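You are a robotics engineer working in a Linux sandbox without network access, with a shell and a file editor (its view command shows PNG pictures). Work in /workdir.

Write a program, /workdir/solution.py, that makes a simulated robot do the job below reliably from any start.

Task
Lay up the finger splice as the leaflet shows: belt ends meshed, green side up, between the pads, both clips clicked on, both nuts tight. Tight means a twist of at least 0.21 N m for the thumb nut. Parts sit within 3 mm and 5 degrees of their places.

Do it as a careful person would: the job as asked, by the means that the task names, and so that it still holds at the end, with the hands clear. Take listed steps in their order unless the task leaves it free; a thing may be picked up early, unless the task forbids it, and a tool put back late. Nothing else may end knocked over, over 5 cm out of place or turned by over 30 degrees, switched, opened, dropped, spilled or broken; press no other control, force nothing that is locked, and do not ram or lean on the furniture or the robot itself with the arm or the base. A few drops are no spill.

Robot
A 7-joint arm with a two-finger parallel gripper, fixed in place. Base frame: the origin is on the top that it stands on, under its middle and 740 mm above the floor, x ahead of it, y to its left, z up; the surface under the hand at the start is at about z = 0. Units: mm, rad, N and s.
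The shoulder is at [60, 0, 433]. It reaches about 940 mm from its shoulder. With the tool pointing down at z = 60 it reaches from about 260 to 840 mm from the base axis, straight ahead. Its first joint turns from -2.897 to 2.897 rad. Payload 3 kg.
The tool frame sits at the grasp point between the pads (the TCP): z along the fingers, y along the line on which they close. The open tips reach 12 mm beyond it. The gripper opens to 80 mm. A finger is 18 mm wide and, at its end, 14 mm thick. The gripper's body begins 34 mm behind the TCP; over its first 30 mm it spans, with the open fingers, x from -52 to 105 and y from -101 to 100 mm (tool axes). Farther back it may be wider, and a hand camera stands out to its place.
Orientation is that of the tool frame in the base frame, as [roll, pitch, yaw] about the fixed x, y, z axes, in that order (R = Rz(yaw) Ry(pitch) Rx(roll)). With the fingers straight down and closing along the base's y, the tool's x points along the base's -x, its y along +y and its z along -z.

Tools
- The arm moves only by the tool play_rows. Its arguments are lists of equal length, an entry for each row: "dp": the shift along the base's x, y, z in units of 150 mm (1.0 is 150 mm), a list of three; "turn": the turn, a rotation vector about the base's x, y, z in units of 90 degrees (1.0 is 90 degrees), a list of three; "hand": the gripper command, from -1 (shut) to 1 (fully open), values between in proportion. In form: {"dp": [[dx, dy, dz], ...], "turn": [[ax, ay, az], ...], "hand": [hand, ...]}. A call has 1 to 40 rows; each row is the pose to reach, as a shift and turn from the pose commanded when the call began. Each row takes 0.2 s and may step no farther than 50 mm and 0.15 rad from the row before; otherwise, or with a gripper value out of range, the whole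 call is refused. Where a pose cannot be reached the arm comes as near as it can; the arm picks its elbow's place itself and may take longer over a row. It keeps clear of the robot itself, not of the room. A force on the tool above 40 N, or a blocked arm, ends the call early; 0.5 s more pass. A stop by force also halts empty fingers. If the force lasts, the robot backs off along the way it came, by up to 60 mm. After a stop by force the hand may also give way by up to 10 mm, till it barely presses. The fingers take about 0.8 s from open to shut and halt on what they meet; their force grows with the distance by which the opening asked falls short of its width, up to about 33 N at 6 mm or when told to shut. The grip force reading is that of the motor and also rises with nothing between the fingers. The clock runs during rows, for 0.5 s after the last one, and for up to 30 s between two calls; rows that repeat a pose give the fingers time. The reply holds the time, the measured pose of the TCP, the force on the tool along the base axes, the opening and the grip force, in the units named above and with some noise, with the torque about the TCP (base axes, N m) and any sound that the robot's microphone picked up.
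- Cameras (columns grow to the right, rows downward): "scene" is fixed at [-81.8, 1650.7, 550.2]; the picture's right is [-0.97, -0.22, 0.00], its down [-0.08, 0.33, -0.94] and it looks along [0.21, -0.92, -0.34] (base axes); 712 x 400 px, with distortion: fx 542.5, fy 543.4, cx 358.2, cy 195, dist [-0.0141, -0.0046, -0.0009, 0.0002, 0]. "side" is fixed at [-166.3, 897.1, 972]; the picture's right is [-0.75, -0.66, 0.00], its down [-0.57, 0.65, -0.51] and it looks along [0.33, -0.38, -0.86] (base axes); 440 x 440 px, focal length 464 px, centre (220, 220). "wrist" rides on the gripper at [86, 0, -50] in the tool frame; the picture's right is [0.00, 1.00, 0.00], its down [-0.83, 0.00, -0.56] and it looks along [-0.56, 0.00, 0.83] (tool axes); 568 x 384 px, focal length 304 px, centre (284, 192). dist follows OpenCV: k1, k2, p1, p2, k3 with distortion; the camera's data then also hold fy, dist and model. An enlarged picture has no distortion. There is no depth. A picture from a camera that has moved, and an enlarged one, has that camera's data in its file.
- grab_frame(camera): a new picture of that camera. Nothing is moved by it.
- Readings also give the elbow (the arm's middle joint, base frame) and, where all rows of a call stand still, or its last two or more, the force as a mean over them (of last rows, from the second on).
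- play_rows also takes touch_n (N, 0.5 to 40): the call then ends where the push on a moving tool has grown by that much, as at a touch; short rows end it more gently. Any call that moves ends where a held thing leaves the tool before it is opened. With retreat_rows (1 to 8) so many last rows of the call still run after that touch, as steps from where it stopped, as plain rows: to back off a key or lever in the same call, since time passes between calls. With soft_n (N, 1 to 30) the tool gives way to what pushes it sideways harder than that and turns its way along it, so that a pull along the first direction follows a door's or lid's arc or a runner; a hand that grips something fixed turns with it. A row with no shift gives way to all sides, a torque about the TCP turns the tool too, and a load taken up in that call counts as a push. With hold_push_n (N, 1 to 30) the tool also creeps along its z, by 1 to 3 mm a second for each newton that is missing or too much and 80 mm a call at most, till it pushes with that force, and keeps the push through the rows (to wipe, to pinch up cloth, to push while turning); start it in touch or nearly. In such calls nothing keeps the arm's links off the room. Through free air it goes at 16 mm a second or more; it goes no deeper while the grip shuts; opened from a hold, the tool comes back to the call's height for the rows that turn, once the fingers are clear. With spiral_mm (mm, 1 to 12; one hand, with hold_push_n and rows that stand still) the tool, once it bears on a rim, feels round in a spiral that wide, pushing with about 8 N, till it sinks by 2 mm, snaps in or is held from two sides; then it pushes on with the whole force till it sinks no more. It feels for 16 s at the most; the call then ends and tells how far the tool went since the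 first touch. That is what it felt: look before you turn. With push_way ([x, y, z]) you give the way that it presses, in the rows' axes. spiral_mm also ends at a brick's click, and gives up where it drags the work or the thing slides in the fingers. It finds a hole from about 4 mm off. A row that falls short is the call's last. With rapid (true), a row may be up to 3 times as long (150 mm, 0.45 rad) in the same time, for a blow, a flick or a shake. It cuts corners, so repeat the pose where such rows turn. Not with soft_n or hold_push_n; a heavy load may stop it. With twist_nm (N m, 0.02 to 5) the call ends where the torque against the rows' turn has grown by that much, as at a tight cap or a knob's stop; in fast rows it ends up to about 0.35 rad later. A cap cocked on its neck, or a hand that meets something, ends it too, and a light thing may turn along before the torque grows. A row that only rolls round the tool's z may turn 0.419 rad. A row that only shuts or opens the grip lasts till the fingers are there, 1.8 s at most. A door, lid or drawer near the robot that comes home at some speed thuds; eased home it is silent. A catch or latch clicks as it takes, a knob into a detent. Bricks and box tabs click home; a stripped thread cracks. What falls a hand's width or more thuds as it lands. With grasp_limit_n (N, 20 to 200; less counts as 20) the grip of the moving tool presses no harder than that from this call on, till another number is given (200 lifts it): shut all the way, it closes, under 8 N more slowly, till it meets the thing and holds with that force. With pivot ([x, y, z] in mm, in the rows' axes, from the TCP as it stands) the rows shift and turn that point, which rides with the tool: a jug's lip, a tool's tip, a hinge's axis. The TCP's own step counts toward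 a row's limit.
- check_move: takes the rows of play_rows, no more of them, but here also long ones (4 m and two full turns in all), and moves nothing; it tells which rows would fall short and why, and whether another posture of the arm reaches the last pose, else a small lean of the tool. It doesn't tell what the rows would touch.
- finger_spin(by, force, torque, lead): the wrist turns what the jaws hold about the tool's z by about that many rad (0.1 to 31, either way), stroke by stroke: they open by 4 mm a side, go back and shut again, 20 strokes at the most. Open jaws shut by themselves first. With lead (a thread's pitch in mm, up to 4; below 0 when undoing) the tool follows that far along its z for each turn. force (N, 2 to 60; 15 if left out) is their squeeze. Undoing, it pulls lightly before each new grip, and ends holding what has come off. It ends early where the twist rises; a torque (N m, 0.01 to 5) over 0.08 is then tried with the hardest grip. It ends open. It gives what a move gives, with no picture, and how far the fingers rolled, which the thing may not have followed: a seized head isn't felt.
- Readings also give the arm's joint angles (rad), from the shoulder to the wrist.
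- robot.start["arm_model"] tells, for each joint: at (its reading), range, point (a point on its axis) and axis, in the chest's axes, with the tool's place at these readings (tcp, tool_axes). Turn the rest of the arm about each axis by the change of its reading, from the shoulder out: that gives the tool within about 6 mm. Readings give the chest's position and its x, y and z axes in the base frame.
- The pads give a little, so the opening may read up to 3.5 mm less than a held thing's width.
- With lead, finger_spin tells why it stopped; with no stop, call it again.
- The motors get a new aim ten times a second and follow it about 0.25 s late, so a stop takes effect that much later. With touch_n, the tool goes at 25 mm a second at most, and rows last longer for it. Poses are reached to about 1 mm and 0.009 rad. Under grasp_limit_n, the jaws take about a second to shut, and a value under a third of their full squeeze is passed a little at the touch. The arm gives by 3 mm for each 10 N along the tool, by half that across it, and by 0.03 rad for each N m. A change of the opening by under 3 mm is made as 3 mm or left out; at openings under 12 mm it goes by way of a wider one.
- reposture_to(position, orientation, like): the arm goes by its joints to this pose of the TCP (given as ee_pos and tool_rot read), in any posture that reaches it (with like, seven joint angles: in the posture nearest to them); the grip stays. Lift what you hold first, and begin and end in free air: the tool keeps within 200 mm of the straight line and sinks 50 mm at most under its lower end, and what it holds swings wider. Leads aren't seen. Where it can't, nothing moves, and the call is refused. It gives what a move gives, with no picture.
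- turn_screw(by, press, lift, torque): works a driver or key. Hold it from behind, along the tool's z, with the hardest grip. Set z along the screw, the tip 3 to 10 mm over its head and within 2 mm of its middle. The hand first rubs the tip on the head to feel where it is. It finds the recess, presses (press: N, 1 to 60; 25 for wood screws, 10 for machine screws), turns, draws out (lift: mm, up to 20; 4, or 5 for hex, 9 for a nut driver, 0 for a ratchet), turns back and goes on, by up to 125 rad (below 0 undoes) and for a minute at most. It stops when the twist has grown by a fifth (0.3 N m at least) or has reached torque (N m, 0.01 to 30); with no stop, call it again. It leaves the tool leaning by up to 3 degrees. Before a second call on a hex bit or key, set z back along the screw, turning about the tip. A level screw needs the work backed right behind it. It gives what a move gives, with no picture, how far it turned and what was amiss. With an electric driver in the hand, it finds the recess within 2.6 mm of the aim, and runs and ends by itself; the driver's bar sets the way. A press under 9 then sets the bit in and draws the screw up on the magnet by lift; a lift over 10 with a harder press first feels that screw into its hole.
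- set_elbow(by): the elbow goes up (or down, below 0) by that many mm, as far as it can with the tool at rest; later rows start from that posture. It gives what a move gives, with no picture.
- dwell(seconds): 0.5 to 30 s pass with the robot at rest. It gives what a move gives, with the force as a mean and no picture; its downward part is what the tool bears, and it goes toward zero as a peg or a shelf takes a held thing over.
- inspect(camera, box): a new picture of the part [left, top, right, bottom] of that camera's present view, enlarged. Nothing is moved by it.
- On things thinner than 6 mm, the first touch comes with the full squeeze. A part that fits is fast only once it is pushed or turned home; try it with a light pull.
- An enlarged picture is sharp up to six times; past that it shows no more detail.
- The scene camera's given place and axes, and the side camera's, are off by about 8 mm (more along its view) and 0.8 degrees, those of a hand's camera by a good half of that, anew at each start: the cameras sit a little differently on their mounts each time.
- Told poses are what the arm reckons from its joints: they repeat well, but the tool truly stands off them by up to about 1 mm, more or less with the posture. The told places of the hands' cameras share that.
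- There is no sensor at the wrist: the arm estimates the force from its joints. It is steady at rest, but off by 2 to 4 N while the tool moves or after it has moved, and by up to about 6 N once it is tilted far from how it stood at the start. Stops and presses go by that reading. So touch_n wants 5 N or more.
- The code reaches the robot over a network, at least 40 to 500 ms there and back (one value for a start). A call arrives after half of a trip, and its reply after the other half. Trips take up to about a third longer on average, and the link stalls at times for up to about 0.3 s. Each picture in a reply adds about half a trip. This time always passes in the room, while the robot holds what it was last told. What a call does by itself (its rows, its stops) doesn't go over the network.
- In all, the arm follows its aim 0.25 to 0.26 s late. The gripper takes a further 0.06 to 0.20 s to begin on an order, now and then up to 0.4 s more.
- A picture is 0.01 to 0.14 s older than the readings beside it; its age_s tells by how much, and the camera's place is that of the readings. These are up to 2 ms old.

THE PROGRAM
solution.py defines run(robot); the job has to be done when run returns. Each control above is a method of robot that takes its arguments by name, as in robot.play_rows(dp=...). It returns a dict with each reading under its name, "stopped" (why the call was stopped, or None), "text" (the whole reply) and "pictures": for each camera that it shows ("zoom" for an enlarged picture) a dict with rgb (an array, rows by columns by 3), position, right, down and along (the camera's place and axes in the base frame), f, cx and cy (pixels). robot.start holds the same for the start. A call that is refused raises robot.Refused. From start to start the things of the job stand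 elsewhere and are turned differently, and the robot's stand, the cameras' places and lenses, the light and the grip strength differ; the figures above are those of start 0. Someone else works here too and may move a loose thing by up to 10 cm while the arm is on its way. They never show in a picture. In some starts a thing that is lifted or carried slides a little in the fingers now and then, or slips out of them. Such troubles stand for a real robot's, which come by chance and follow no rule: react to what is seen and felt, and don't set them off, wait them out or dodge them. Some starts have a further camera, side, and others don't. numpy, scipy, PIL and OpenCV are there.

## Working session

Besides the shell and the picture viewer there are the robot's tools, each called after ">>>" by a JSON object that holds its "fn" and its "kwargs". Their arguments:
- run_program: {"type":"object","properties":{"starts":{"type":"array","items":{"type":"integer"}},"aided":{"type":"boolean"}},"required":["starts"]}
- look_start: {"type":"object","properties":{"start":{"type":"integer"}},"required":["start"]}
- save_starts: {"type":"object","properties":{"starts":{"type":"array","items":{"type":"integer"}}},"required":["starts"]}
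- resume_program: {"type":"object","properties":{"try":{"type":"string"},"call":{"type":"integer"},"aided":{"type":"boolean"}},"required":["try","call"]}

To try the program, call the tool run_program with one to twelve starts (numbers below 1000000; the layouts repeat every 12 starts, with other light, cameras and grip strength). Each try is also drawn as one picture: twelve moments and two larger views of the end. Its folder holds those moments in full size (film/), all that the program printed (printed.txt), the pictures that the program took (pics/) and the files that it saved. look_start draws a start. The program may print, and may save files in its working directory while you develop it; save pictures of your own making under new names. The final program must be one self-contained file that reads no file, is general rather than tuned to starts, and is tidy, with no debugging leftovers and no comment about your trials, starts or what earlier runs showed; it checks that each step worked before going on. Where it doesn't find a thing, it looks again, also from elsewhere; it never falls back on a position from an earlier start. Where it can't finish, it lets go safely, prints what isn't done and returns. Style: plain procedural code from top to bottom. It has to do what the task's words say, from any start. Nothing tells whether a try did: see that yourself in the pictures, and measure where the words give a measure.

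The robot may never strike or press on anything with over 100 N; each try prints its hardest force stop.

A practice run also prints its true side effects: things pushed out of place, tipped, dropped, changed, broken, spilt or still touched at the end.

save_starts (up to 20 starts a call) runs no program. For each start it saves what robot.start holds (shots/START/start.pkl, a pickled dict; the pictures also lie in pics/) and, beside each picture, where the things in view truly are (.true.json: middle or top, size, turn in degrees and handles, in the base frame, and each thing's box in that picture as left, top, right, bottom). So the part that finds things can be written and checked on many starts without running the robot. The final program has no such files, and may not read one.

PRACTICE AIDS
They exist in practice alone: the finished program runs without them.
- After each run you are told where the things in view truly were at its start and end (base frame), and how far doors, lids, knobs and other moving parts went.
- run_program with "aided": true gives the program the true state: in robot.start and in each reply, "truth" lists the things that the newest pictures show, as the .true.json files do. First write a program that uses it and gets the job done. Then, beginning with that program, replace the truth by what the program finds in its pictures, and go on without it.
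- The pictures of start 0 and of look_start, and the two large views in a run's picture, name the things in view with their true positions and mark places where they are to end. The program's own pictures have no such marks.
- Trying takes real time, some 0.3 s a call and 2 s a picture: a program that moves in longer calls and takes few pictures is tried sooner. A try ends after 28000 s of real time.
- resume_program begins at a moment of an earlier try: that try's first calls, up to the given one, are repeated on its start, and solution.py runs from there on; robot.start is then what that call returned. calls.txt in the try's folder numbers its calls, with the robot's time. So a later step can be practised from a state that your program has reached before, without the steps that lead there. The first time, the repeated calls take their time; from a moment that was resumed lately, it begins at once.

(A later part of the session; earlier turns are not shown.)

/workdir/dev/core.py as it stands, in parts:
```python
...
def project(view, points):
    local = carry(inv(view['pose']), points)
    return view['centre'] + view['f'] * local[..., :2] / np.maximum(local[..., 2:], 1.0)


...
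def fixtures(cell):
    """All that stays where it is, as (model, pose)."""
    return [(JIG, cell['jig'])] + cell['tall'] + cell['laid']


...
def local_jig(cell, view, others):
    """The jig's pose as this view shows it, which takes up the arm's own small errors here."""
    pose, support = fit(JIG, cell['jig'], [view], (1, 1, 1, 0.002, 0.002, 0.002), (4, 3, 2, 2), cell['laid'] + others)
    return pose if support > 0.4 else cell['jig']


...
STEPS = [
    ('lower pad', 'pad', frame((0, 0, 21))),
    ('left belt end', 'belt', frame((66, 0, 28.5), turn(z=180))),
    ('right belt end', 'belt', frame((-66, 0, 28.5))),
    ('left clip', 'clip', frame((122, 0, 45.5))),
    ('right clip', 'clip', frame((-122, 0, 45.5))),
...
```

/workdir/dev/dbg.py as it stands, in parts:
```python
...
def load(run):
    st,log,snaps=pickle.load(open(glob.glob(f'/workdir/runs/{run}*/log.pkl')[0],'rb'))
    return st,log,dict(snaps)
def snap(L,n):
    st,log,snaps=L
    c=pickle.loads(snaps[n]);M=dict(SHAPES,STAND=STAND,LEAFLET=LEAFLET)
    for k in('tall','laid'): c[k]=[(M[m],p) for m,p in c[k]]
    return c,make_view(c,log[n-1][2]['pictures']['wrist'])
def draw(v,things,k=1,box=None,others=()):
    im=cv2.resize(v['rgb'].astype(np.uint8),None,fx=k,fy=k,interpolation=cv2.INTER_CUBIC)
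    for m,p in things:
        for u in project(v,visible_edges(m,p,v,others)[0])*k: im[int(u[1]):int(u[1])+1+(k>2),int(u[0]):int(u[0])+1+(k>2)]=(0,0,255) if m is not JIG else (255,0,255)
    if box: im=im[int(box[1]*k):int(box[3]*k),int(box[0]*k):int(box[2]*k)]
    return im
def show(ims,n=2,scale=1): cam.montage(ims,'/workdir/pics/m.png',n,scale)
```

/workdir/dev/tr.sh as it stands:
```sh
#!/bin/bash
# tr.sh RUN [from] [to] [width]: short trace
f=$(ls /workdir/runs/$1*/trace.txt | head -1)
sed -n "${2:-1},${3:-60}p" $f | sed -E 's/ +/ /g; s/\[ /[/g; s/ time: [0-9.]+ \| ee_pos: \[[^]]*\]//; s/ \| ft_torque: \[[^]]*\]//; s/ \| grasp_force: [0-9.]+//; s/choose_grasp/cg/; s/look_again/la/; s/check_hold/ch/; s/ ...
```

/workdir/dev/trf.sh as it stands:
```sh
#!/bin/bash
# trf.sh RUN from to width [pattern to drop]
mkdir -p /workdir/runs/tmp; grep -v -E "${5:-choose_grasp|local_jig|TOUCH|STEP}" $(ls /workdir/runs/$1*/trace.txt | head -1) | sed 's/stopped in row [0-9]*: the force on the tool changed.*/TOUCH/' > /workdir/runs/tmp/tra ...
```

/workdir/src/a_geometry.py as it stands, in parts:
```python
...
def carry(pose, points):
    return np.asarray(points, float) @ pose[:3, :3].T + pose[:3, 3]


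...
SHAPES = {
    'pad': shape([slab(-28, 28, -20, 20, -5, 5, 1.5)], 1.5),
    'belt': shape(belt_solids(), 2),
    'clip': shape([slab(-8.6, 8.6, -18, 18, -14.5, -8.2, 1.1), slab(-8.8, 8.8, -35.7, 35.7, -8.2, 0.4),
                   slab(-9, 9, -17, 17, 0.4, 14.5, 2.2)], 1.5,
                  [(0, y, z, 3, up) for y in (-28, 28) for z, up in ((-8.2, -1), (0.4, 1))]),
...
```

>>> {"fn": "run_program", "kwargs": {"starts": [13,14,15,16,17,18,19,20,21,22,23,12]}}

```text
start 13: the program ran to its end; ended at 321 s after 197 calls; force stops 0; side effects: none; picture: runs/020_start13/film.png
truly, at the start (base frame, mm): fingered belt end middle [616.0, 545.0, 17.0], turned -102.0 degrees; silicone pad middle [287.0, 198.0, 5.0], turned -92.0 degrees; fingered belt end middle [688.0, 529.0, 17.0], turned -102.0 degrees; silicone pad middle [319.0, 9.0, 5.0], turned -107.0 degrees; pressure plate middle [568.0, 98.0, 6.0], turned 14.0 degrees; hold-down clip middle [726.0, 391.0, 9.0], turned 33.0 degrees; thumb nut middle [459.0, -42.0, 9.0], turned -121.0 degrees; hold-down clip middle [726.0, 276.0, 9.0], turned -24.0 degrees; thumb nut middle [415.0, -88.0, 9.0], turned -151.0 degrees; leaflet middle [739.0, -7.0, 133.0], turned -136.0 degrees
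truly, at the end (base frame, mm): fingered belt end middle [616.0, 545.0, 17.0], turned -102.0 degrees; silicone pad middle [365.0, 372.0, 5.0], turned 15.0 degrees; fingered belt end middle [688.0, 529.0, 17.0], turned -102.0 degrees; silicone pad middle [482.0, 226.0, 21.0], turned 45.0 degrees; pressure plate middle [568.0, 98.0, 6.0], turned 14.0 degrees; hold-down clip middle [726.0, 391.0, 9.0], turned 33.0 degrees; thumb nut middle [459.0, -42.0, 9.0], turned -121.0 degrees; hold-down clip middle [726.0, 276.0, 9.0], turned -24.0 degrees; thumb nut middle [415.0, -88.0, 9.0], turned -151.0 degrees; belt rest middle [654.0, 546.0, 7.0], turned -102.0 degrees
Stopped: the pad would not go in. Not done: lower pad, left belt end, right belt end, left clip, right clip, upper pad, pressure plate, back nut, front nut

start 14: the program ran to its end; ended at 240 s after 187 calls; force stops 0; side effects: none; picture: runs/020_start14/film.png
truly, at the start (base frame, mm): fingered belt end middle [559.0, 470.0, 17.0], turned -121.0 degrees; silicone pad middle [239.0, 20.0, 5.0], turned -132.0 degrees; fingered belt end middle [622.0, 432.0, 17.0], turned -121.0 degrees; silicone pad middle [277.0, -66.0, 5.0], turned -153.0 degrees; pressure plate middle [258.0, -286.0, 6.0], turned -25.0 degrees; hold-down clip middle [709.0, 267.0, 9.0], turned -134.0 degrees; thumb nut middle [320.0, -137.0, 9.0], turned 162.0 degrees; hold-down clip middle [834.0, 274.0, 14.0], turned -135.0 degrees; thumb nut middle [229.0, -123.0, 9.0], turned -108.0 degrees; leaflet middle [641.0, -87.0, 133.0], turned -146.0 degrees
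truly, at the end (base frame, mm): fingered belt end middle [559.0, 470.0, 17.0], turned -121.0 degrees; silicone pad middle [361.0, 289.0, 5.0], turned 165.0 degrees; fingered belt end middle [622.0, 432.0, 17.0], turned -121.0 degrees; silicone pad middle [277.0, -66.0, 5.0], turned -153.0 degrees; pressure plate middle [258.0, -286.0, 6.0], turned -25.0 degrees; hold-down clip middle [709.0, 267.0, 9.0], turned -134.0 degrees; thumb nut middle [320.0, -137.0, 9.0], turned 162.0 degrees; hold-down clip middle [834.0, 274.0, 14.0], turned -135.0 degrees; thumb nut middle [229.0, -123.0, 9.0], turned -108.0 degrees; leaflet middle [641.0, -87.0, 133.0], turned -146.0 degrees; roll of belting middle [311.0, -495.0, 20.0], turned 45.0 degrees
Stopped: the pad would not go in. Not done: lower pad, left belt end, right belt end, left clip, right clip, upper pad, pressure plate, back nut, front nut

start 15: the program ran to its end; ended at 328 s after 172 calls; force stops 0; side effects: none; picture: runs/020_start15/film.png
truly, at the start (base frame, mm): fingered belt end middle [681.0, 431.0, 17.0], turned -141.0 degrees; silicone pad middle [244.0, 128.0, 5.0], turned -162.0 degrees; fingered belt end middle [727.0, 373.0, 17.0], turned -141.0 degrees; silicone pad middle [187.0, -52.0, 5.0], turned -128.0 degrees; pressure plate middle [435.0, -66.0, 6.0], turned 161.0 degrees; hold-down clip middle [681.0, 221.0, 9.0], turned 45.0 degrees; thumb nut middle [353.0, -21.0, 9.0], turned -142.0 degrees; hold-down clip middle [807.0, 302.0, 9.0], turned -80.0 degrees; thumb nut middle [308.0, -50.0, 9.0], turned -165.0 degrees; leaflet middle [668.0, -120.0, 133.0], turned -140.0 degrees
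truly, at the end (base frame, mm): fingered belt end middle [681.0, 431.0, 17.0], turned -141.0 degrees; silicone pad middle [481.0, 156.0, 21.0], turned 45.0 degrees; fingered belt end middle [727.0, 373.0, 17.0], turned -141.0 degrees; silicone pad middle [187.0, -52.0, 5.0], turned -128.0 degrees; pressure plate middle [435.0, -66.0, 6.0], turned 161.0 degrees; hold-down clip middle [681.0, 221.0, 9.0], turned 45.0 degrees; thumb nut middle [353.0, -21.0, 9.0], turned -142.0 degrees; hold-down clip middle [807.0, 302.0, 9.0], turned -80.0 degrees; thumb nut middle [308.0, -50.0, 9.0], turned -165.0 degrees; leaflet middle [668.0, -120.0, 133.0], turned -140.0 degrees; belt rest middle [711.0, 408.0, 7.0], turned -141.0 degrees
Stopped: the pad would not go in. Not done: lower pad, left belt end, right belt end, left clip, right clip, upper pad, pressure plate, back nut, front nut

start 16: the program ran to its end; ended at 354 s after 196 calls; force stops 0; side effects: none; picture: runs/020_start16/film.png
truly, at the start (base frame, mm): fingered belt end middle [585.0, 331.0, 17.0], turned -146.0 degrees; silicone pad middle [256.0, -143.0, 5.0], turned -110.0 degrees; fingered belt end middle [626.0, 269.0, 17.0], turned -146.0 degrees; silicone pad middle [137.0, -175.0, 5.0], turned -143.0 degrees; pressure plate middle [445.0, -78.0, 6.0], turned -75.0 degrees; hold-down clip middle [623.0, 47.0, 9.0], turned -34.0 degrees; thumb nut middle [334.0, -225.0, 9.0], turned -170.0 degrees; hold-down clip middle [820.0, 270.0, 9.0], turned 16.0 degrees; thumb nut middle [186.0, -212.0, 9.0], turned 158.0 degrees; leaflet middle [745.0, -93.0, 133.0], turned -138.0 degrees
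truly, at the end (base frame, mm): fingered belt end middle [585.0, 331.0, 17.0], turned -146.0 degrees; silicone pad middle [411.0, 85.0, 21.0], turned -135.0 degrees; fingered belt end middle [626.0, 269.0, 17.0], turned -146.0 degrees; silicone pad middle [343.0, 280.0, 5.0], turned 165.0 degrees; pressure plate middle [445.0, -78.0, 6.0], turned -75.0 degrees; hold-down clip middle [623.0, 47.0, 9.0], turned -34.0 degrees; thumb nut middle [334.0, -225.0, 9.0], turned -170.0 degrees; hold-down clip middle [820.0, 270.0, 9.0], turned 16.0 degrees; thumb nut middle [186.0, -212.0, 9.0], turned 158.0 degrees; belt rest middle [613.0, 305.0, 7.0], turned -146.0 degrees
Stopped: the pad would not go in. Not done: lower pad, left belt end, right belt end, left clip, right clip, upper pad, pressure plate, back nut, front nut

start 17: the program ran to its end; ended at 255 s after 140 calls; force stops 0; side effects: none; picture: runs/020_start17/film.png
truly, at the start (base frame, mm): fingered belt end middle [608.0, 409.0, 17.0], turned -108.0 degrees; silicone pad middle [193.0, 31.0, 5.0], turned -14.0 degrees; fingered belt end middle [679.0, 386.0, 17.0], turned -108.0 degrees; silicone pad middle [225.0, -55.0, 5.0], turned -113.0 degrees; pressure plate middle [540.0, -26.0, 6.0], turned 155.0 degrees; hold-down clip middle [775.0, 190.0, 9.0], turned 50.0 degrees; thumb nut middle [311.0, -67.0, 9.0], turned -105.0 degrees; hold-down clip middle [818.0, 344.0, 9.0], turned -46.0 degrees; thumb nut middle [243.0, -138.0, 9.0], turned -168.0 degrees; belt rest middle [646.0, 406.0, 7.0], turned -108.0 degrees; leaflet middle [757.0, -61.0, 133.0], turned -134.0 degrees
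truly, at the end (base frame, mm): fingered belt end middle [608.0, 409.0, 17.0], turned -108.0 degrees; silicone pad middle [481.0, 156.0, 21.0], turned -135.0 degrees; fingered belt end middle [679.0, 386.0, 17.0], turned -108.0 degrees; silicone pad middle [365.0, 301.0, 5.0], turned -15.0 degrees; pressure plate middle [540.0, -26.0, 6.0], turned 155.0 degrees; hold-down clip middle [775.0, 190.0, 9.0], turned 50.0 degrees; thumb nut middle [311.0, -67.0, 9.0], turned -105.0 degrees; hold-down clip middle [818.0, 344.0, 9.0], turned -46.0 degrees; thumb nut middle [243.0, -138.0, 9.0], turned -168.0 degrees; belt rest middle [646.0, 406.0, 7.0], turned -108.0 degrees
Stopped: the pad would not go in. Not done: lower pad, left belt end, right belt end, left clip, right clip, upper pad, pressure plate, back nut, front nut

start 18: the program ran to its end; ended at 71 s after 32 calls; force stops 0; side effects: none; picture: runs/020_start18/film.png
truly, at the start (base frame, mm): fingered belt end middle [598.0, 355.0, 17.0], turned -154.0 degrees; silicone pad middle [191.0, 23.0, 5.0], turned -119.0 degrees; fingered belt end middle [630.0, 288.0, 17.0], turned -154.0 degrees; silicone pad middle [143.0, -133.0, 5.0], turned 68.0 degrees; pressure plate middle [464.0, -50.0, 6.0], turned 30.0 degrees; hold-down clip middle [576.0, 98.0, 14.0], turned -158.0 degrees; thumb nut middle [244.0, -213.0, 9.0], turned -133.0 degrees; hold-down clip middle [680.0, 125.0, 9.0], turned 108.0 degrees; thumb nut middle [98.0, -221.0, 9.0], turned 137.0 degrees; leaflet middle [612.0, -234.0, 133.0], turned -135.0 degrees
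truly, at the end (base frame, mm): fingered belt end middle [598.0, 355.0, 17.0], turned -154.0 degrees; silicone pad middle [191.0, 23.0, 5.0], turned -119.0 degrees; fingered belt end middle [630.0, 288.0, 17.0], turned -154.0 degrees; silicone pad middle [143.0, -133.0, 5.0], turned 68.0 degrees; pressure plate middle [464.0, -50.0, 6.0], turned 30.0 degrees; hold-down clip middle [576.0, 98.0, 14.0], turned -158.0 degrees; thumb nut middle [244.0, -213.0, 9.0], turned -133.0 degrees; hold-down clip middle [680.0, 125.0, 9.0], turned 108.0 degrees; thumb nut middle [98.0, -221.0, 9.0], turned 137.0 degrees
Stopped: the pad would not go in. Not done: lower pad, left belt end, right belt end, left clip, right clip, upper pad, pressure plate, back nut, front nut

start 19: the program ran to its end; ended at 223 s after 132 calls; force stops 0; side effects: none; picture: runs/020_start19/film.png
truly, at the start (base frame, mm): fingered belt end middle [131.0, 784.0, 17.0], turned -109.0 degrees; silicone pad middle [78.0, 310.0, 5.0], turned -125.0 degrees; fingered belt end middle [201.0, 760.0, 17.0], turned -109.0 degrees; silicone pad middle [192.0, 77.0, 5.0], turned -101.0 degrees; pressure plate middle [372.0, 382.0, 6.0], turned -131.0 degrees; hold-down clip middle [369.0, 687.0, 14.0], turned -95.0 degrees; thumb nut middle [290.0, 155.0, 9.0], turned -4.0 degrees; hold-down clip middle [432.0, 738.0, 9.0], turned -81.0 degrees; thumb nut middle [414.0, 133.0, 9.0], turned -124.0 degrees; belt rest middle [169.0, 781.0, 7.0], turned -109.0 degrees
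truly, at the end (base frame, mm): fingered belt end middle [131.0, 784.0, 17.0], turned -109.0 degrees; silicone pad middle [45.0, 470.0, 5.0], turned 60.0 degrees; fingered belt end middle [201.0, 760.0, 17.0], turned -109.0 degrees; silicone pad middle [230.0, 451.0, 21.0], turned 90.0 degrees; pressure plate middle [372.0, 382.0, 6.0], turned -131.0 degrees; hold-down clip middle [369.0, 687.0, 14.0], turned -95.0 degrees; thumb nut middle [290.0, 155.0, 9.0], turned -4.0 degrees; hold-down clip middle [432.0, 738.0, 9.0], turned -81.0 degrees; thumb nut middle [414.0, 133.0, 9.0], turned -124.0 degrees; belt rest middle [169.0, 781.0, 7.0], turned -109.0 degrees
Stopped: the pad would not go in. Not done: lower pad, left belt end, right belt end, left clip, right clip, upper pad, pressure plate, back nut, front nut

start 20: the program ran to its end; ended at 495 s after 280 calls; force stops 0; side effects: none; picture: runs/020_start20/film.png
truly, at the start (base frame, mm): fingered belt end middle [590.0, 573.0, 17.0], turned -111.0 degrees; silicone pad middle [268.0, 229.0, 5.0], turned -96.0 degrees; fingered belt end middle [659.0, 547.0, 17.0], turned -111.0 degrees; silicone pad middle [186.0, 142.0, 5.0], turned -155.0 degrees; pressure plate middle [508.0, 109.0, 6.0], turned -106.0 degrees; hold-down clip middle [633.0, 301.0, 14.0], turned -136.0 degrees; thumb nut middle [375.0, -5.0, 9.0], turned -123.0 degrees; hold-down clip middle [715.0, 413.0, 9.0], turned -94.0 degrees; thumb nut middle [281.0, 13.0, 9.0], turned -167.0 degrees; leaflet middle [785.0, 97.0, 133.0], turned -133.0 degrees
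truly, at the end (base frame, mm): fingered belt end middle [528.0, 344.0, 28.0], turned -135.0 degrees; silicone pad middle [481.0, 297.0, 21.0], turned -135.0 degrees; fingered belt end middle [434.0, 250.0, 28.0], turned 45.0 degrees; silicone pad middle [481.0, 298.0, 36.0], turned 45.0 degrees; pressure plate middle [481.0, 297.0, 47.0], turned -135.0 degrees; hold-down clip middle [567.0, 383.0, 46.0], turned -135.0 degrees; thumb nut middle [515.0, 263.0, 68.0], turned 33.0 degrees; hold-down clip middle [395.0, 211.0, 46.0], turned 45.0 degrees; thumb nut middle [447.0, 331.0, 68.0], turned -98.0 degrees; belt rest middle [628.0, 568.0, 7.0], turned -111.0 degrees; leaflet middle [785.0, 97.0, 133.0], turned -133.0 degrees

start 21: the program ran to its end; ended at 368 s after 214 calls; force stops 0; side effects: none; picture: runs/020_start21/film.png
truly, at the start (base frame, mm): fingered belt end middle [757.0, -105.0, 17.0], turned -146.0 degrees; silicone pad middle [230.0, -246.0, 5.0], turned -151.0 degrees; fingered belt end middle [799.0, -166.0, 17.0], turned -146.0 degrees; silicone pad middle [144.0, -150.0, 5.0], turned -54.0 degrees; pressure plate middle [374.0, -372.0, 6.0], turned -110.0 degrees; hold-down clip middle [687.0, -305.0, 14.0], turned -158.0 degrees; thumb nut middle [152.0, -337.0, 9.0], turned -151.0 degrees; hold-down clip middle [714.0, -389.0, 9.0], turned 61.0 degrees; thumb nut middle [119.0, -271.0, 9.0], turned -162.0 degrees
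truly, at the end (base frame, mm): fingered belt end middle [383.0, -230.0, 29.0], turned 0.0 degrees; silicone pad middle [230.0, -246.0, 5.0], turned -151.0 degrees; fingered belt end middle [516.0, -230.0, 29.0], turned -180.0 degrees; silicone pad middle [450.0, -230.0, 21.0], turned 0.0 degrees; pressure plate middle [374.0, -372.0, 6.0], turned -110.0 degrees; hold-down clip middle [687.0, -305.0, 14.0], turned -158.0 degrees; thumb nut middle [152.0, -337.0, 9.0], turned -151.0 degrees; hold-down clip middle [470.0, -45.0, 14.0], turned -128.0 degrees; thumb nut middle [119.0, -271.0, 9.0], turned -162.0 degrees; belt rest middle [785.0, -130.0, 7.0], turned -145.0 degrees
Stopped: the clip would not go in. Not done: left clip, right clip, upper pad, pressure plate, back nut, front nut

start 22: the program ran to its end; ended at 255 s after 144 calls; force stops 0; side effects: none; picture: runs/020_start22/film.png
truly, at the start (base frame, mm): fingered belt end middle [591.0, 470.0, 17.0], turned -124.0 degrees; silicone pad middle [319.0, 153.0, 5.0], turned -168.0 degrees; fingered belt end middle [652.0, 429.0, 17.0], turned -124.0 degrees; silicone pad middle [211.0, 109.0, 5.0], turned -139.0 degrees; pressure plate middle [521.0, -31.0, 6.0], turned 115.0 degrees; hold-down clip middle [766.0, 171.0, 9.0], turned -77.0 degrees; thumb nut middle [354.0, -172.0, 9.0], turned -146.0 degrees; hold-down clip middle [840.0, 309.0, 9.0], turned 50.0 degrees; thumb nut middle [239.0, -109.0, 9.0], turned -149.0 degrees; belt rest middle [626.0, 457.0, 7.0], turned -124.0 degrees
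truly, at the end (base frame, mm): fingered belt end middle [591.0, 470.0, 17.0], turned -124.0 degrees; silicone pad middle [482.0, 156.0, 21.0], turned 45.0 degrees; fingered belt end middle [652.0, 429.0, 17.0], turned -124.0 degrees; silicone pad middle [363.0, 301.0, 5.0], turned -15.0 degrees; pressure plate middle [521.0, -31.0, 6.0], turned 115.0 degrees; hold-down clip middle [766.0, 171.0, 9.0], turned -77.0 degrees; thumb nut middle [354.0, -172.0, 9.0], turned -146.0 degrees; hold-down clip middle [840.0, 309.0, 9.0], turned 50.0 degrees; thumb nut middle [239.0, -109.0, 9.0], turned -149.0 degrees; belt rest middle [626.0, 457.0, 7.0], turned -124.0 degrees
Stopped: the pad would not go in. Not done: lower pad, left belt end, right belt end, left clip, right clip, upper pad, pressure plate, back nut, front nut

start 23: the program ran to its end; ended at 479 s after 249 calls; force stops 0; side effects: none; picture: runs/020_start23/film.png
truly, at the start (base frame, mm): fingered belt end middle [758.0, -187.0, 17.0], turned 177.0 degrees; silicone pad middle [219.0, -228.0, 5.0], turned 107.0 degrees; fingered belt end middle [754.0, -261.0, 17.0], turned 177.0 degrees; silicone pad middle [64.0, -331.0, 5.0], turned 171.0 degrees; pressure plate middle [271.0, -24.0, 6.0], turned -109.0 degrees; hold-down clip middle [674.0, -435.0, 14.0], turned 167.0 degrees; thumb nut middle [233.0, -297.0, 9.0], turned 177.0 degrees; hold-down clip middle [767.0, -414.0, 9.0], turned 30.0 degrees; thumb nut middle [5.0, -230.0, 9.0], turned -7.0 degrees
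truly, at the end (base frame, mm): fingered belt end middle [384.0, -230.0, 29.0], turned 0.0 degrees; silicone pad middle [450.0, -230.0, 21.0], turned 180.0 degrees; fingered belt end middle [516.0, -230.0, 29.0], turned -180.0 degrees; silicone pad middle [450.0, -230.0, 36.0], turned 0.0 degrees; pressure plate middle [271.0, -24.0, 6.0], turned -109.0 degrees; hold-down clip middle [572.0, -230.0, 46.0], turned 0.0 degrees; thumb nut middle [233.0, -297.0, 9.0], turned 177.0 degrees; hold-down clip middle [328.0, -230.0, 46.0], turned 0.0 degrees; thumb nut middle [5.0, -230.0, 9.0], turned -7.0 degrees
Stopped: the plate would not go in. Not done: pressure plate, back nut, front nut

start 12: the program ran to its end; ended at 340 s after 158 calls; force stops 0; side effects: none; picture: runs/020_start12/film.png
truly, at the start (base frame, mm): fingered belt end middle [119.0, 717.0, 17.0], turned -51.0 degrees; silicone pad middle [131.0, 269.0, 5.0], turned -39.0 degrees; fingered belt end middle [176.0, 763.0, 17.0], turned -51.0 degrees; silicone pad middle [242.0, 49.0, 5.0], turned 158.0 degrees; pressure plate middle [376.0, -34.0, 6.0], turned 65.0 degrees; hold-down clip middle [363.0, 694.0, 14.0], turned -77.0 degrees; thumb nut middle [379.0, 233.0, 9.0], turned -58.0 degrees; hold-down clip middle [348.0, 619.0, 14.0], turned -118.0 degrees; thumb nut middle [274.0, 154.0, 9.0], turned -57.0 degrees; belt rest middle [142.0, 747.0, 7.0], turned -51.0 degrees
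truly, at the end (base frame, mm): fingered belt end middle [230.0, 384.0, 29.0], turned 90.0 degrees; silicone pad middle [230.0, 450.0, 21.0], turned 90.0 degrees; fingered belt end middle [230.0, 516.0, 29.0], turned -90.0 degrees; silicone pad middle [242.0, 49.0, 5.0], turned 158.0 degrees; pressure plate middle [376.0, -34.0, 6.0], turned 65.0 degrees; hold-down clip middle [363.0, 694.0, 14.0], turned -77.0 degrees; thumb nut middle [379.0, 233.0, 9.0], turned -58.0 degrees; hold-down clip middle [348.0, 619.0, 14.0], turned -118.0 degrees; thumb nut middle [274.0, 154.0, 9.0], turned -57.0 degrees
Stopped: the belt would not go in. Not done: right belt end, left clip, right clip, upper pad, pressure plate, back nut, front nut
```

```bash
cd /workdir; dev/trf.sh 020_start13 2 45 190 'TOUCH|STEP|local_jig|check_move'; for s in 12 15 16 17 19 20 21 22 23; do echo == $s; grep -h 'seated?' runs/020_start$s/trace.txt | sed -E 's/ +/ /g' | cut -c1-150; done
```

```text
[28 47s] cg pad polar [259.67 2.08 17.92 3.3 9.45 -19.5 ] w 56 open 78 cost 1.1 final True 
[30 63s] reposture [439.9 6.3 360. ][180. 0. 162.6] 
[32 67s] la True [318.7 9.4 5.2][-0. -0. 72.7] 
[33 67s] cg pad polar [258.87 2.09 16.72 -0.01 -0.04 -19.41] w 56 open 78 cost 1.0 final True 
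[37 76s] pick_up True opening 52.8 held [-0.2 -0.1 12. ][-179.9 -0.1 89.9] 
[38 76s] ch True [-0.2 0.1 11.9][-179.9 -0. 90.1] sup 0.99 
[43 85s] ch True [-0.1 0.2 11.9][-179.8 -0. 90.1] sup 0.90 
[44 89s] lowered pad 0.42 [0.27 -0.21 0.42 0.07 0.02 0.28] | ft_force: [-0.2, 1.2, 4.0] | grip_width: 53.1
[48 94s] seated? pad [-0.12 0.43 0. 0. -0. -0.01] 0.77 [0.74 -0.83 2.13 -0.78 -0.97 0. ] 0.96
[49 94s] cg pad polar [478.07 28.17 34.88 -1.11 -0.58 106.73] w 56 open 61 cost 0.0 final True 
[51 101s] reposture [479.7 226.9 360. ][180. 0. -45.1] 
[53 104s] la True [480.1 227.4 20.1][-90. -0. 41.2] 
[54 104s] cg pad polar [477.65 28.43 33.55 -0. -0.01 102.82] w 56 open 61 cost 1.8 final True 
[56 106s] la True [476.6 230.1 20. ][-90. -0. 44.9] 
[57 106s] cg pad polar [475.91 28.91 33.52 -0. -0.01 106.01] w 56 open 61 cost 1.8 final True 
[61 115s] pick_up True opening 53.1 held [-0. -0.1 13.8][90.1 -0.1 -89.9] 
[62 115s] ch True [-0.6 -0.2 22. ][93.9 -0.2 -90. ] sup 0.70 
[66 120s] ch True [-0.6 -0.2 22. ][93.9 -0.2 -90.2] sup 0.73 
[70 128s] set_down [363.9 371.6 20.2][-90. -0.1 15.2] 
[71 128s] cg pad polar [478.76 50.5 24.09 24.44 -17.45 54.74] w 56 open 78 cost 2.5 final True 
[73 131s] la True [365.4 365.3 5.2][-179.8 -0. 14.9] 
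[74 131s] cg pad polar [476.09 50.1 16.66 0.13 -0.11 54.85] w 56 open 78 cost 0.0 final True 
[76 137s] reposture [365.5 364.9 360. ][-180. 0. -75.1] 
[78 140s] la True [365.3 365.2 5.1][-180. -0. 14.9] 
[79 140s] cg pad polar [476.05 50.1 16.58 0.02 -0.01 54.78] w 56 open 78 cost 0.0 final True 
[83 149s] pick_up True opening 53.1 held [0. -0. 12.][0.2 -0. -90.1] 
[84 149s] ch True [0.1 0.1 11.2][-0.6 -0.4 -89.8] sup 1.00 
[87 153s] ! play_rows stopped in row 6: the held thing left the tool; the commanded pose is now the measured one [1.9, 0.1, -2.4]
[88 153s] cg pad polar [301.08 42.24 16.53 -0.01 0. -60.97] w 56 open 78 cost 0.0 final True 
[91 162s] la True [286.5 197.8 5.2][-0.1 0. 87.7] 
[92 162s] cg pad polar [300.7 41.13 16.73 -0.07 -0.03 -43.42] w 56 open 78 cost 0.0 final True 
[96 171s] pick_up True opening 53.1 held [-0.3 -0.1 11.8][179.7 0.2 90.4] 
[97 171s] ch True [-0.2 0.3 11.8][179.7 0.2 90.3] sup 0.98 
[102 180s] ch True [-0.1 0.1 11.8][179.8 0.2 90.3] sup 0.95 
[103 184s] lowered pad 10.12 [0.05 -0.14 10.12 0.19 0.06 -0.17] | ft_force: [0.6, 1.1, 0.8] | grip_width: 53.1 | TOUCH
[108 189s] ch True [-0.1 0.2 11.8][179.8 0.2 90.2] sup 0.93 
[109 193s] lowered pad 10.40 [0.69 0.44 10.4 0.09 -0.04 0. ] | ft_force: [1.0, 0.9, 0.6] | grip_width: 53.1 | TOUCH
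[114 198s] ch True [-0.1 0. 11.7][179.8 0.2 90.2] sup 0.85 
[115 202s] lowered pad 10.43 [0.62 0.3 10.43 0.07 -0.01 0.03] | ft_force: [1.4, 0.8, 0.5] | grip_width: 53.1 | TOUCH
[120 207s] ch True [-0. 0.1 11.7][179.9 0.2 90.2] sup 1.00 
[124 216s] set_down [364.3 371.3 5.3][0.1 -0.1 -165.1] 
[125 216s] cg pad polar [480.13 50.67 16.8 -0.03 0.16 54.2 ] w 56 open 78 cost 0.0 final True 
[127 218s] la True [364.2 371.7 5.1][-0. 0. -165.2] 
[128 218s] cg pad polar [480.3 50.7 16.63 0.03 -0.03 54.15] w 56 open 78 cost 0.0 final True 
== 12
[45 108s] seated? pad [ 0.36 0.16 0. -0. -0. -0.57] 0.78 [ 1.8 -0.01 2.13 -0.54 -1.37 -0.17] 0.95
[94 204s] seated? pad [-0.35 0.1 0. 0. -0. 0.32] 0.83 [ 1.15 -0.03 2.17 0.5 -1.31 0. ] 0.96
[121 249s] seated? belt [ 0.12 0.62 0. -0.01 -0. -0.07] 0.75 [ 0.06 0.65 1.3 0.96 -0.17 -0. ] 0.80
[143 295s] seated? belt [ 0.19 0.44 0. -0. 0. 0.17] 0.65 [ 0.23 -0.56 1.05 -1.28 0.1 -0.3 ] 0.87
== 15
[61 126s] seated? pad [-0.24 -0.17 0. -0. -0. 0.08] 0.76 [ 1.05 -1.01 2.29 -1.19 -1.27 0.03] 0.95
[117 230s] seated? pad [ 0.24 0.33 0. 0. -0. 0.27] 0.76 [ 1.05 -0.95 2.18 -0.7 -1.33 0.12] 0.96
[171 327s] seated? pad [ 0.46 0.36 0. 0. -0. -0.06] 0.75 [ 1.5 -1.28 2.6 -0.71 -1.08 -0.12] 0.96
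== 16
[60 121s] seated? pad [ 0.51 0.14 0. -0. -0. -0.09] 0.73 [ 1.45 -1.4 2.6 -1.34 -1.01 0.08] 0.94
== 17
[76 151s] seated? pad [ 0.21 0.32 0. -0. -0. -0.59] 0.77 [ 1.11 -1. 2.16 -0.86 -0.46 -0.29] 0.94
== 19
[75 136s] seated? pad [ 0.33 -0.23 0. -0. -0. -0.23] 0.73 [ 2.05 0.14 2.53 -0.36 -1.63 0.05] 0.95
== 20
[45 94s] seated? pad [-0.11 0.01 0. -0. -0. 0.35] 0.80 [ 0.84 -0.86 2.13 -1.14 -1.64 0.1 ] 0.90
[63 122s] seated? belt [ 0.52 0.35 -0. -0.01 0.01 -0.23] 0.77 [ 0.48 0.47 1.36 0.31 -0.79 -0.11] 0.80
[84 161s] seated? belt [-0.64 -0.05 -0. 0. -0. 0.15] 0.78 [-0.34 0.09 2.55 -4.51 -4.48 -0.17] 0.69
[106 201s] seated? clip [ 0.01 0.01 0. -0. 0. 0.05] 0.85 [-0.29 -0.28 0.73 -0.45 0.74 0.14] 0.82
[142 259s] seated? clip [ 0.17 0.15 0.01 0. 0. -0.08] 0.87 [-0.42 -0.44 1.09 3.25 -2.94 -0.19] 0.80
[176 317s] seated? pad [0.2 0.62 0. 0. 0.01 0.29] 0.98 [-0.03 0.85 -0.13 0.13 0.4 0.37] 0.99
[194 344s] seated? plate [ 0.05 -0.04 0. 0.01 0.01 -0.14] 0.89 [-0.11 0.17 -0.71 0.81 0.39 -0.12] 0.89
== 21
[58 107s] seated? pad [-0.07 0.09 0. -0. 0. -0.11] 0.86 [ 0. -1.43 2.11 -1.16 0.05 -0.05] 0.95
[81 145s] seated? belt [ 0.57 0.06 -0. 0. 0.02 0.13] 0.74 [ 0.78 0.08 1.44 0.21 -1.01 0.14] 0.80
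[105 186s] seated? belt [-0.22 -0.25 -0. 0. -0.01 0.21] 0.73 [-1.46 -0.24 0.73 -0.05 0.94 -0.11] 0.87
== 22
[42 83s] seated? pad [-0.04 0.35 0. -0. -0. -0.23] 0.74 [ 0.85 -0.94 2.12 -0.75 -0.56 -0.07] 0.95
[87 159s] seated? pad [ 0.37 0.1 0. 0. -0. 0.03] 0.74 [ 1.27 -1.29 2.33 -0.67 -1.16 -0.1 ] 0.96
== 23
[62 105s] seated? pad [ 0.39 -0.16 0. -0. -0. -0.07] 0.77 [ 0.17 0.09 1.22 -5.1 -0.75 -0.69] 0.88
[82 141s] seated? belt [ 0.62 0.02 -0. -0. 0.01 0.14] 0.76 [ 0.99 0.03 0.91 -0.01 -1.06 0.16] 0.77
[101 177s] seated? belt [-0.97 -0.1 -0. -0. -0.01 -0.21] 0.87 [-1.64 -0.06 0.38 0.4 1.06 -0.12] 0.78
[140 256s] seated? clip [ 0.09 -0.07 0. 0. 0. 0.06] 0.84 [-0.28 -0.06 0.62 0.3 0.39 0.26] 0.86
[195 357s] seated? clip [ 0.15 -0. 0.01 0. -0. -0.02] 0.90 [-0.45 -0. 0.92 0.03 -0.2 -0.03] 0.89
[214 391s] seated? pad [ 0.22 0. -0. 0. 0. 0.14] 0.99 [ 0.23 0.19 -0.17 0.49 0.78 0.18] 0.98
```

```bash
cd /workdir; cat > /tmp/t2.py <<'E'
import sys; sys.path.insert(0,'/workdir/dev')
from dbg import *
ims=[]
for run,n,seat,kind in (('020_start13',48,STEPS[0][2],'pad'),('020_start12',143,STEPS[2][2],'belt')):
    L=load(run)
    c,v=snap(L,n)
    goal=local_jig(c,v,[(SHAPES[kind],c['jig']@seat)])@seat
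    u=project(v,carry(c['jig'],(0,0,25)))
    box=(u[0]-75,u[1]-55,u[0]+75,u[1]+55)
    ims+=[draw(v,[],5,box),draw(v,[(SHAPES[kind],goal)],5,box,fixtures(c))]
show(ims,2)
E
python3 /tmp/t2.py
```

```text
(no output)
```

View /workdir/pics/m.png

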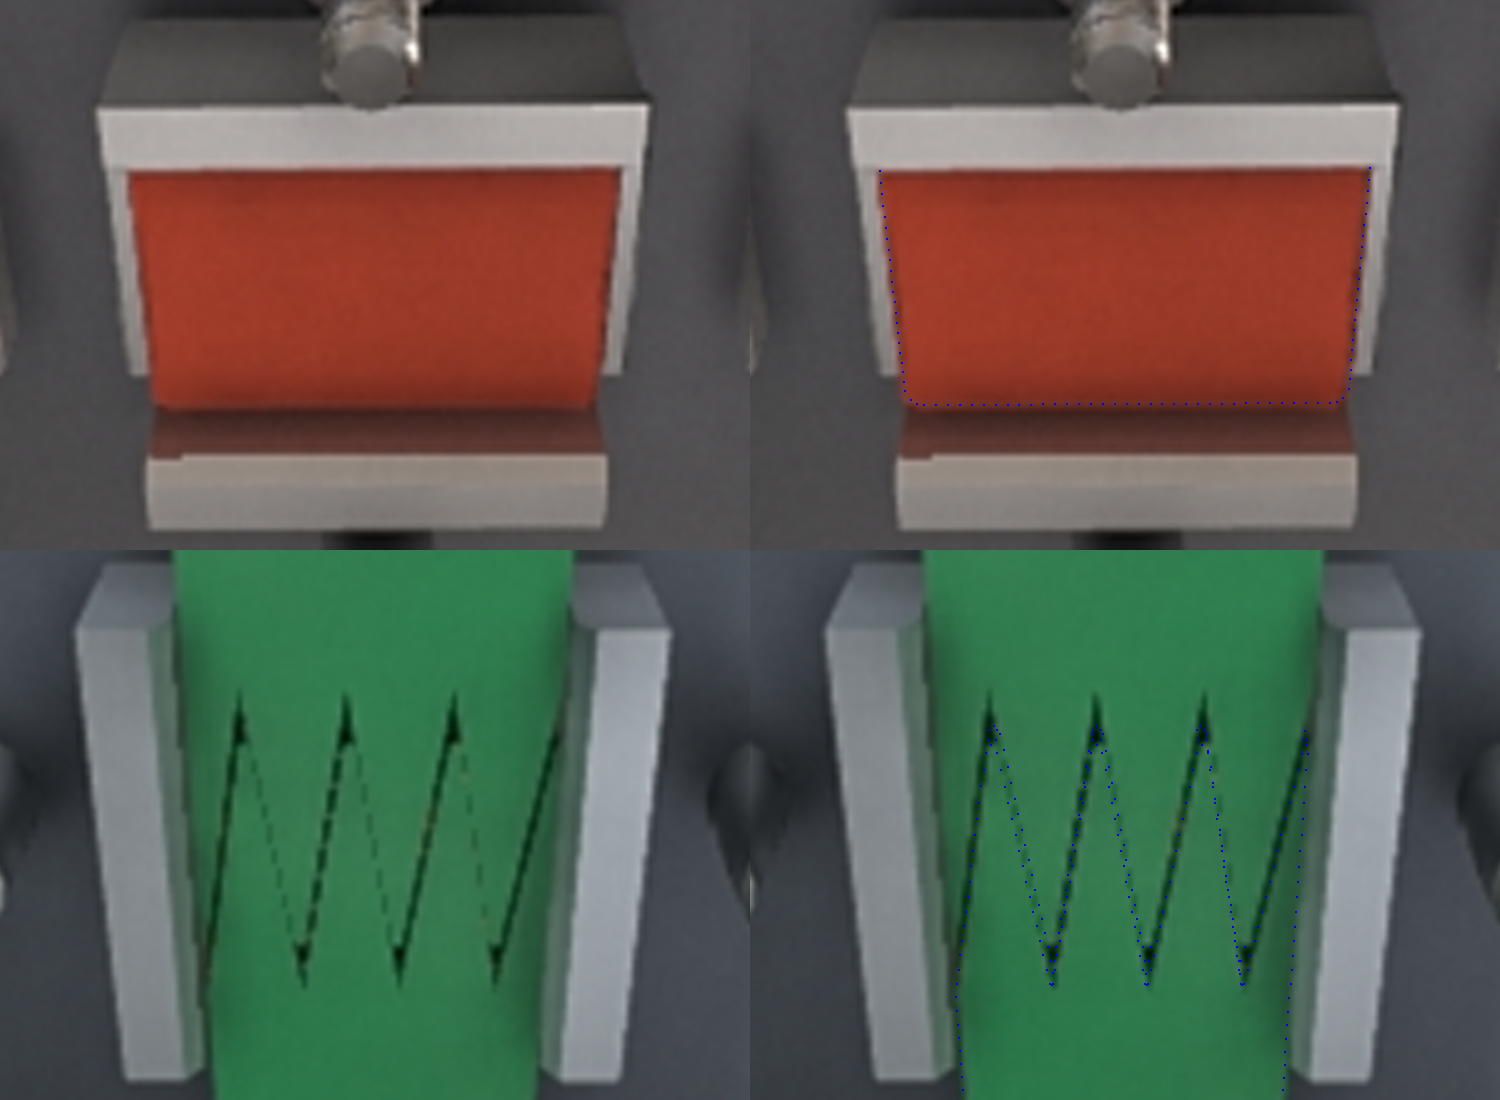

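```bash
cd /workdir; grep -c 'left the tool' runs/020*/trace.txt | tr '\n' ' '; echo; grep -c 'pick_up True' runs/020*/trace.txt | cut -d: -f2 | tr '\n' ' '; echo; dev/trf.sh 020_start14 2 42 170 'TOUCH|STEP|local_jig|check_move'; echo; dev/trf.sh 020_start18 2 14 170 'TOUCH|STEP|local_jig'
```

```text
runs/020_start12/trace.txt:0 runs/020_start13/trace.txt:1 runs/020_start14/trace.txt:0 runs/020_start15/trace.txt:0 runs/020_start16/trace.txt:0 runs/020_start17/trace.txt:0 runs/020_start18/trace.txt:0 runs/020_start19/trace.txt:1 runs/020_start20/trace.txt:0 runs/020_start21/trace.txt:3 runs/020_start22/trace.txt:0 runs/020_start23/trace.txt:0 
5 6 3 6 5 4 0 4 11 7 5 9 
[25 49s] cg pad polar [182. 6.97 19.54 -25.1 28.6 41.29] w 40 open 62 cost 13.2 final False 
[27 64s] la True [238.9 20.3 5.2][0. 0. 48.2] 
[28 64s] cg pad polar [182.15 7.05 19.66 -25.02 28.62 41.18] w 40 open 62 cost 13.2 final False 
[32 74s] pick_up True opening 37.4 held [-7. -0.3 12.6][-180. 38.1 -180. ] 
[33 74s] ch True [-7.1 -0.3 12.6][-180. 38.1 180. ] sup 0.94 
[36 79s] ch True [-5.5 0.1 10.9][-179.9 38.3 -179.9] sup 1.00 
[40 88s] set_down [363.2 300.3 7.5][-0.1 -0.1 78.1] 
[41 88s] cg pad polar [426.75 44.73 18.99 -0.05 -0.15 -56.66] w 56 open 78 cost 0.0 final True 
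[43 94s] reposture [363. 300.2 360. ][-180. 0. 168.1] 
[45 98s] la True [363.2 300. 5.2][-0.1 0. 78.1] 
[46 98s] cg pad polar [426.54 44.7 16.7 -0.06 -0.03 -56.63] w 56 open 78 cost 0.0 final True 
[50 108s] pick_up True opening 52.4 held [0.1 -0.1 11.9][179.9 0.1 89.9] 
[51 108s] ch True [0.1 0.1 11.3][179.7 -0.3 89.8] sup 1.00 
[56 119s] ch True [0.1 0.2 11.3][179.7 -0.3 89.8] sup 0.93 
[57 123s] lowered pad 0.15 [0.15 0.22 0.15 0.06 0.1 -0.06] | ft_force: [-1.0, -0.2, -0.7] | grip_width: 52.4 | TOUCH
[61 129s] seated? pad [0.12 0.45 0. 0. -0. -0.13] 0.81 [0.01 0.28 1.33 -2.48 -3.69 -0.83] 0.96
[62 129s] cg pad polar [447.72 20.45 34.14 -3.62 -2.58 -66.15] w 56 open 61 cost 0.0 final True 
[64 138s] reposture [473.4 160.6 360. ][180. 0. 134.3] 
[66 142s] la True [482.6 152.8 20. ][-90. 0. 44.9] 
[67 142s] cg pad polar [449.37 19.88 33.53 0. 0.01 -65.02] w 56 open 61 cost 1.8 final True 
[69 145s] la True [484.3 151.7 20. ][-90. -0. 44.9] 
[70 145s] cg pad polar [450.58 19.67 33.52 0. 0. -64.73] w 56 open 61 cost 1.8 final True 
[74 155s] pick_up True opening 52.4 held [-0.1 0.3 13.8][90. -0. 90.] 
[75 155s] ch True [-4.6 0.3 12.5][73.9 -0.2 89.9] sup 0.72 
[79 163s] ch True [-4.5 0.3 12.5][73.9 -0.2 89.8] sup 0.70 
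[83 172s] set_down [363.3 300.3 19.6][-90.3 -0.1 165.2] 
[84 172s] cg pad polar [424.85 44.57 23.52 15.51 -25.98 30.56] w 56 open 78 cost 2.5 final True 
[86 177s] reposture [350.6 251.8 360. ][180. 0. -104.9] 
[88 181s] la True [360.3 288.1 5.1][179.9 0. 165.1] 
[89 181s] cg pad polar [416.15 43.81 16.61 0.03 -0.11 31.27] w 56 open 78 cost 0.0 final True 
[91 184s] la True [360.5 288.7 5.2][179.9 0. 165.2] 
[119 184s] cg pad None 
[147 184s] cg pad None 
[175 184s] cg pad None 
[176 217s] ! play_rows out of reach, approached as far as the arm can: row 3 (row 3: joint 5, 6 at its end (1 is at the shoulder); short by 39.0 mm and 0.0 rad) [0.1, 0.1
[178 223s] search pad 
[179 223s] cg pad polar [226.79 -16.94 16.51 -0. -0. -46.11] w 56 open 78 cost 1.9 final True 
[181 229s] la True [276.7 -65.8 5.2][-0.1 0. 26.8] 
[182 229s] cg pad polar [226.44 -16.9 16.73 -0.06 -0.04 -46.3 ] w 56 open 78 cost 2.0 final True 
[184 234s] ! play_rows out of reach, approached as far as the arm can: row 5 (row 5: joint 6 at its end (1 is at the shoulder); short by 5.0 mm and 0.0 rad) [-1.3, 1.6, -
[186 238s] pick_up False opening 80.1 held 

[22 42s] cg pad None 
[22 42s] cg pad None 
[25 63s] search pad 
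[25 63s] cg pad None 
[27 65s] search pad 
[27 65s] cg pad None 
[29 66s] search pad 
[29 66s] cg pad None 
[31 68s] search pad 
[31 68s] cg pad None 
```

```bash
cd /workdir; dev/trf.sh 020_start21 1 200 170 'STEP|local_jig|check_move' | sed -n '/belt done/,$p' | tail -n +12 | head -50; echo;  dev/trf.sh 020_start23 1 200 170 'STEP|local_jig' | tail -22
```

```text
[105 186s] seated? belt [-0.22 -0.25 -0. 0. -0.01 0.21] 0.73 [-1.46 -0.24 0.73 -0.05 0.94 -0.11] 0.87
[105 186s] fit_part =========== belt done 
[106 186s] cg clip polar [761.32 -30.91 16.69 -25. -0.8 -88.22] w 72 open 80 cost 15.6 final False 
[108 196s] reposture [590.3 -280.6 360. ][180. 0. 60.9] 
[110 200s] la True [714. -389.9 9.4][158.3 90. -140.7] 
[111 200s] cg clip polar [761.45 -30.96 17.09 -25.01 -0.86 -88. ] w 72 open 80 cost 15.6 final False 
[115 208s] ! play_rows stopped in row 7: the held thing left the tool; the commanded pose is now the measured one [1.2, 1.0, 0.3]
[117 212s] pick_up False opening 80.0 held 
[118 212s] cg clip polar [761.45 -30.96 17.09 -25.01 -0.86 -88. ] w 72 open 80 cost 15.6 final False 
[120 214s] la True [723.2 -377.3 9.3][157.8 90. -144.2] 
[121 214s] cg clip polar [762.97 -29.79 17.03 -25.01 1.01 -92.28] w 72 open 80 cost 16.9 final False 
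[123 216s] la True [723.3 -377.2 9.2][159. 89.9 -143. ] 
[124 216s] cg clip polar [762.99 -29.78 16.84 -25.05 1. -92.22] w 72 open 80 cost 16.9 final False 
[128 225s] pick_up True opening 71.6 held [5.7 0.1 6.2][-179.6 -65. -0.5] 
[129 225s] ch True [5.9 0. 5.4][-178.7 -65.9 -0.9] sup 0.79 
[132 231s] ch True [5.9 0. 5.4][-178.8 -65.9 -0.9] sup 0.76 
[136 239s] set_down [470.1 -45.4 9.6][89.8 89.8 -62.6] 
[139 239s] cg clip polar [400.16 -7.51 17. 11.36 -16.46 35.17] w 34 open 56 cost 13.7 final False 
[141 248s] reposture [433.8 -68.2 360. ][-180. 0. -152.3] 
[143 251s] la True [470.3 -45.1 9.2][122.4 90. -29.7] 
[144 251s] cg clip polar [414.54 -6.11 16.91 13.98 -20.74 34.01] w 72 open 80 cost 13.1 final False 
[148 260s] ! play_rows stopped in row 7: the held thing left the tool; the commanded pose is now the measured one [-1.2, 0.6, -0.4]
[150 264s] pick_up False opening 79.5 held 
[151 264s] cg clip polar [414.54 -6.11 16.91 13.98 -20.74 34.01] w 72 open 80 cost 13.1 final False 
[153 265s] la True [417. -73.8 9.3][83. 89.9 -73.6] 
[154 265s] cg clip polar [366.31 -11.49 16.98 14.28 -20.52 34.95] w 72 open 80 cost 13.1 final False 
[156 268s] la True [416.6 -73.9 9.3][133.4 90. -23.1] 
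[157 268s] cg clip polar [365.9 -11.52 16.97 14.35 -20.5 35.05] w 72 open 80 cost 13.1 final False 
[161 276s] pick_up True opening 71.6 held [5.3 0.2 6.4][179.6 -65. 0.1] 
[162 276s] ch True [5.2 0.1 6.2][179.7 -65.1 -0.2] sup 0.74 
[165 282s] ch True [5.6 0. 6.2][179.6 -65.2 0.2] sup 0.77 
[167 286s] ! play_rows stopped in row 8: TOUCH [-0.5, 2.3, 1.7]
[169 290s] set_down [469.4 -45. 21. ][-0.4 7.9 -126.3] 
[170 290s] cg clip polar [411.04 -6.51 34.91 7.05 -3.58 60.28] w 34 open 56 cost 0.0 final True 
[172 298s] reposture [461.2 -57.5 360. ][-180. 0. -126.2] 
[174 300s] la True [479.2 -31.3 9.1][-126. -90. -3.4] 
[175 300s] cg clip polar [419.18 -4.5 16.78 -20.5 14.34 -124.93] w 72 open 80 cost 14.9 final False 
[178 308s] la True [479.1 -30.8 9.3][-166.5 -89.9 37. ] 
[179 308s] cg clip polar [429.79 -2.43 17.29 -30.37 22.93 52.96] w 34 open 56 cost 15.2 final False 
[180 308s] cg clip polar [429.79 -2.43 17.29 -30.37 22.93 52.96] w 34 open 56 cost 15.2 final False 
[183 317s] la True [479.4 -31.1 9. ][-50.9 -90. -78.4] 
[184 317s] cg clip polar [419.36 -4.47 16.68 -20.47 14.32 -124.91] w 72 open 80 cost 14.9 final False 
[185 317s] cg clip polar [419.36 -4.47 16.68 -20.47 14.32 -124.91] w 72 open 80 cost 14.9 final False 
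[187 325s] reposture [503.6 -1.7 360. ][180. 0. 9.8] 
[189 328s] la True [479.4 -31.1 9.2][-119.7 -90. -9.7] 
[190 328s] cg clip polar [419.31 -4.47 16.93 -20.51 14.34 -124.88] w 72 open 80 cost 14.9 final False 
[194 337s] ! play_rows stopped in row 5: the held thing left the tool; the commanded pose is now the measured one [0.1, 0.0, -0.7]
[196 341s] pick_up False opening 80.0 held 
[197 341s] cg clip polar [419.31 -4.47 16.93 -20.51 14.34 -124.88] w 72 open 80 cost 14.9 final False 
[199 342s] la True [482.6 -27. 9.2][-143.2 -90. 14.6] 

[218 399s] la False [270.6 -21.7 6. ][0. 0. -108.7] 
[219 403s] ! play_rows out of reach, approached as far as the arm can: row 5 (row 5: joint 5, 6 at its end (1 is at the shoulder); short by 36.0 mm and 0.035 rad) [0.1, 0
[221 409s] search plate 
[222 409s] cg plate polar [212.48 -6.33 15.35 1.08 4.87 -12.41] w 50 open 72 cost 2.5 final True 
[224 416s] la False [270.8 -23.3 6. ][0. 0. -108.7] 
[225 418s] ! play_rows out of reach, approached as far as the arm can: row 3 (row 3: joint 6, 7 at its end (1 is at the shoulder); short by 36.0 mm and 0.0 rad) [0.2, 0.6
[227 423s] search plate 
[228 423s] cg plate polar [212.79 -6.59 15.37 1.12 4.87 -13.09] w 50 open 72 cost 2.5 final True 
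[230 430s] la False [271. -24.3 6. ][0. -0. -109.7] 
[231 433s] ! play_rows out of reach, approached as far as the arm can: row 3 (row 3: joint 6, 7 at its end (1 is at the shoulder); short by 37.0 mm and 0.0 rad) [0.1, 1.2
[233 438s] search plate 
[234 438s] cg plate polar [212.76 -6.59 14.61 -0. -0.01 -13.07] w 50 open 72 cost 2.2 final True 
[236 446s] la False [271.4 -24.4 6. ][0. -0. -109.7] 
[237 450s] ! play_rows out of reach, approached as far as the arm can: row 5 (row 5: joint 5, 6 at its end (1 is at the shoulder); short by 18.0 mm and 0.0 rad) [0.3, -0.
[239 456s] search plate 
[240 456s] cg plate polar [212.03 -6.27 15.34 1.07 4.88 -12.42] w 50 open 72 cost 2.5 final True 
[242 462s] la False [270.4 -23. 6. ][0. -0. -108.7] 
[243 465s] ! play_rows out of reach, approached as far as the arm can: row 3 (row 3: joint 6, 7 at its end (1 is at the shoulder); short by 36.0 mm and 0.0 rad) [-0.1, 0.
[245 470s] search plate 
[246 470s] cg plate polar [213.31 -6.18 15.35 1.08 4.87 -12.39] w 50 open 72 cost 2.5 final True 
[248 476s] la False [271.7 -22.9 6. ][0. 0. -108.6] 
[249 479s] ! play_rows out of reach, approached as far as the arm can: row 2 (row 2: joint 6, 7 at its end (1 is at the shoulder); short by 9.0 mm and 0.0 rad) [1.5, 1.0,
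```

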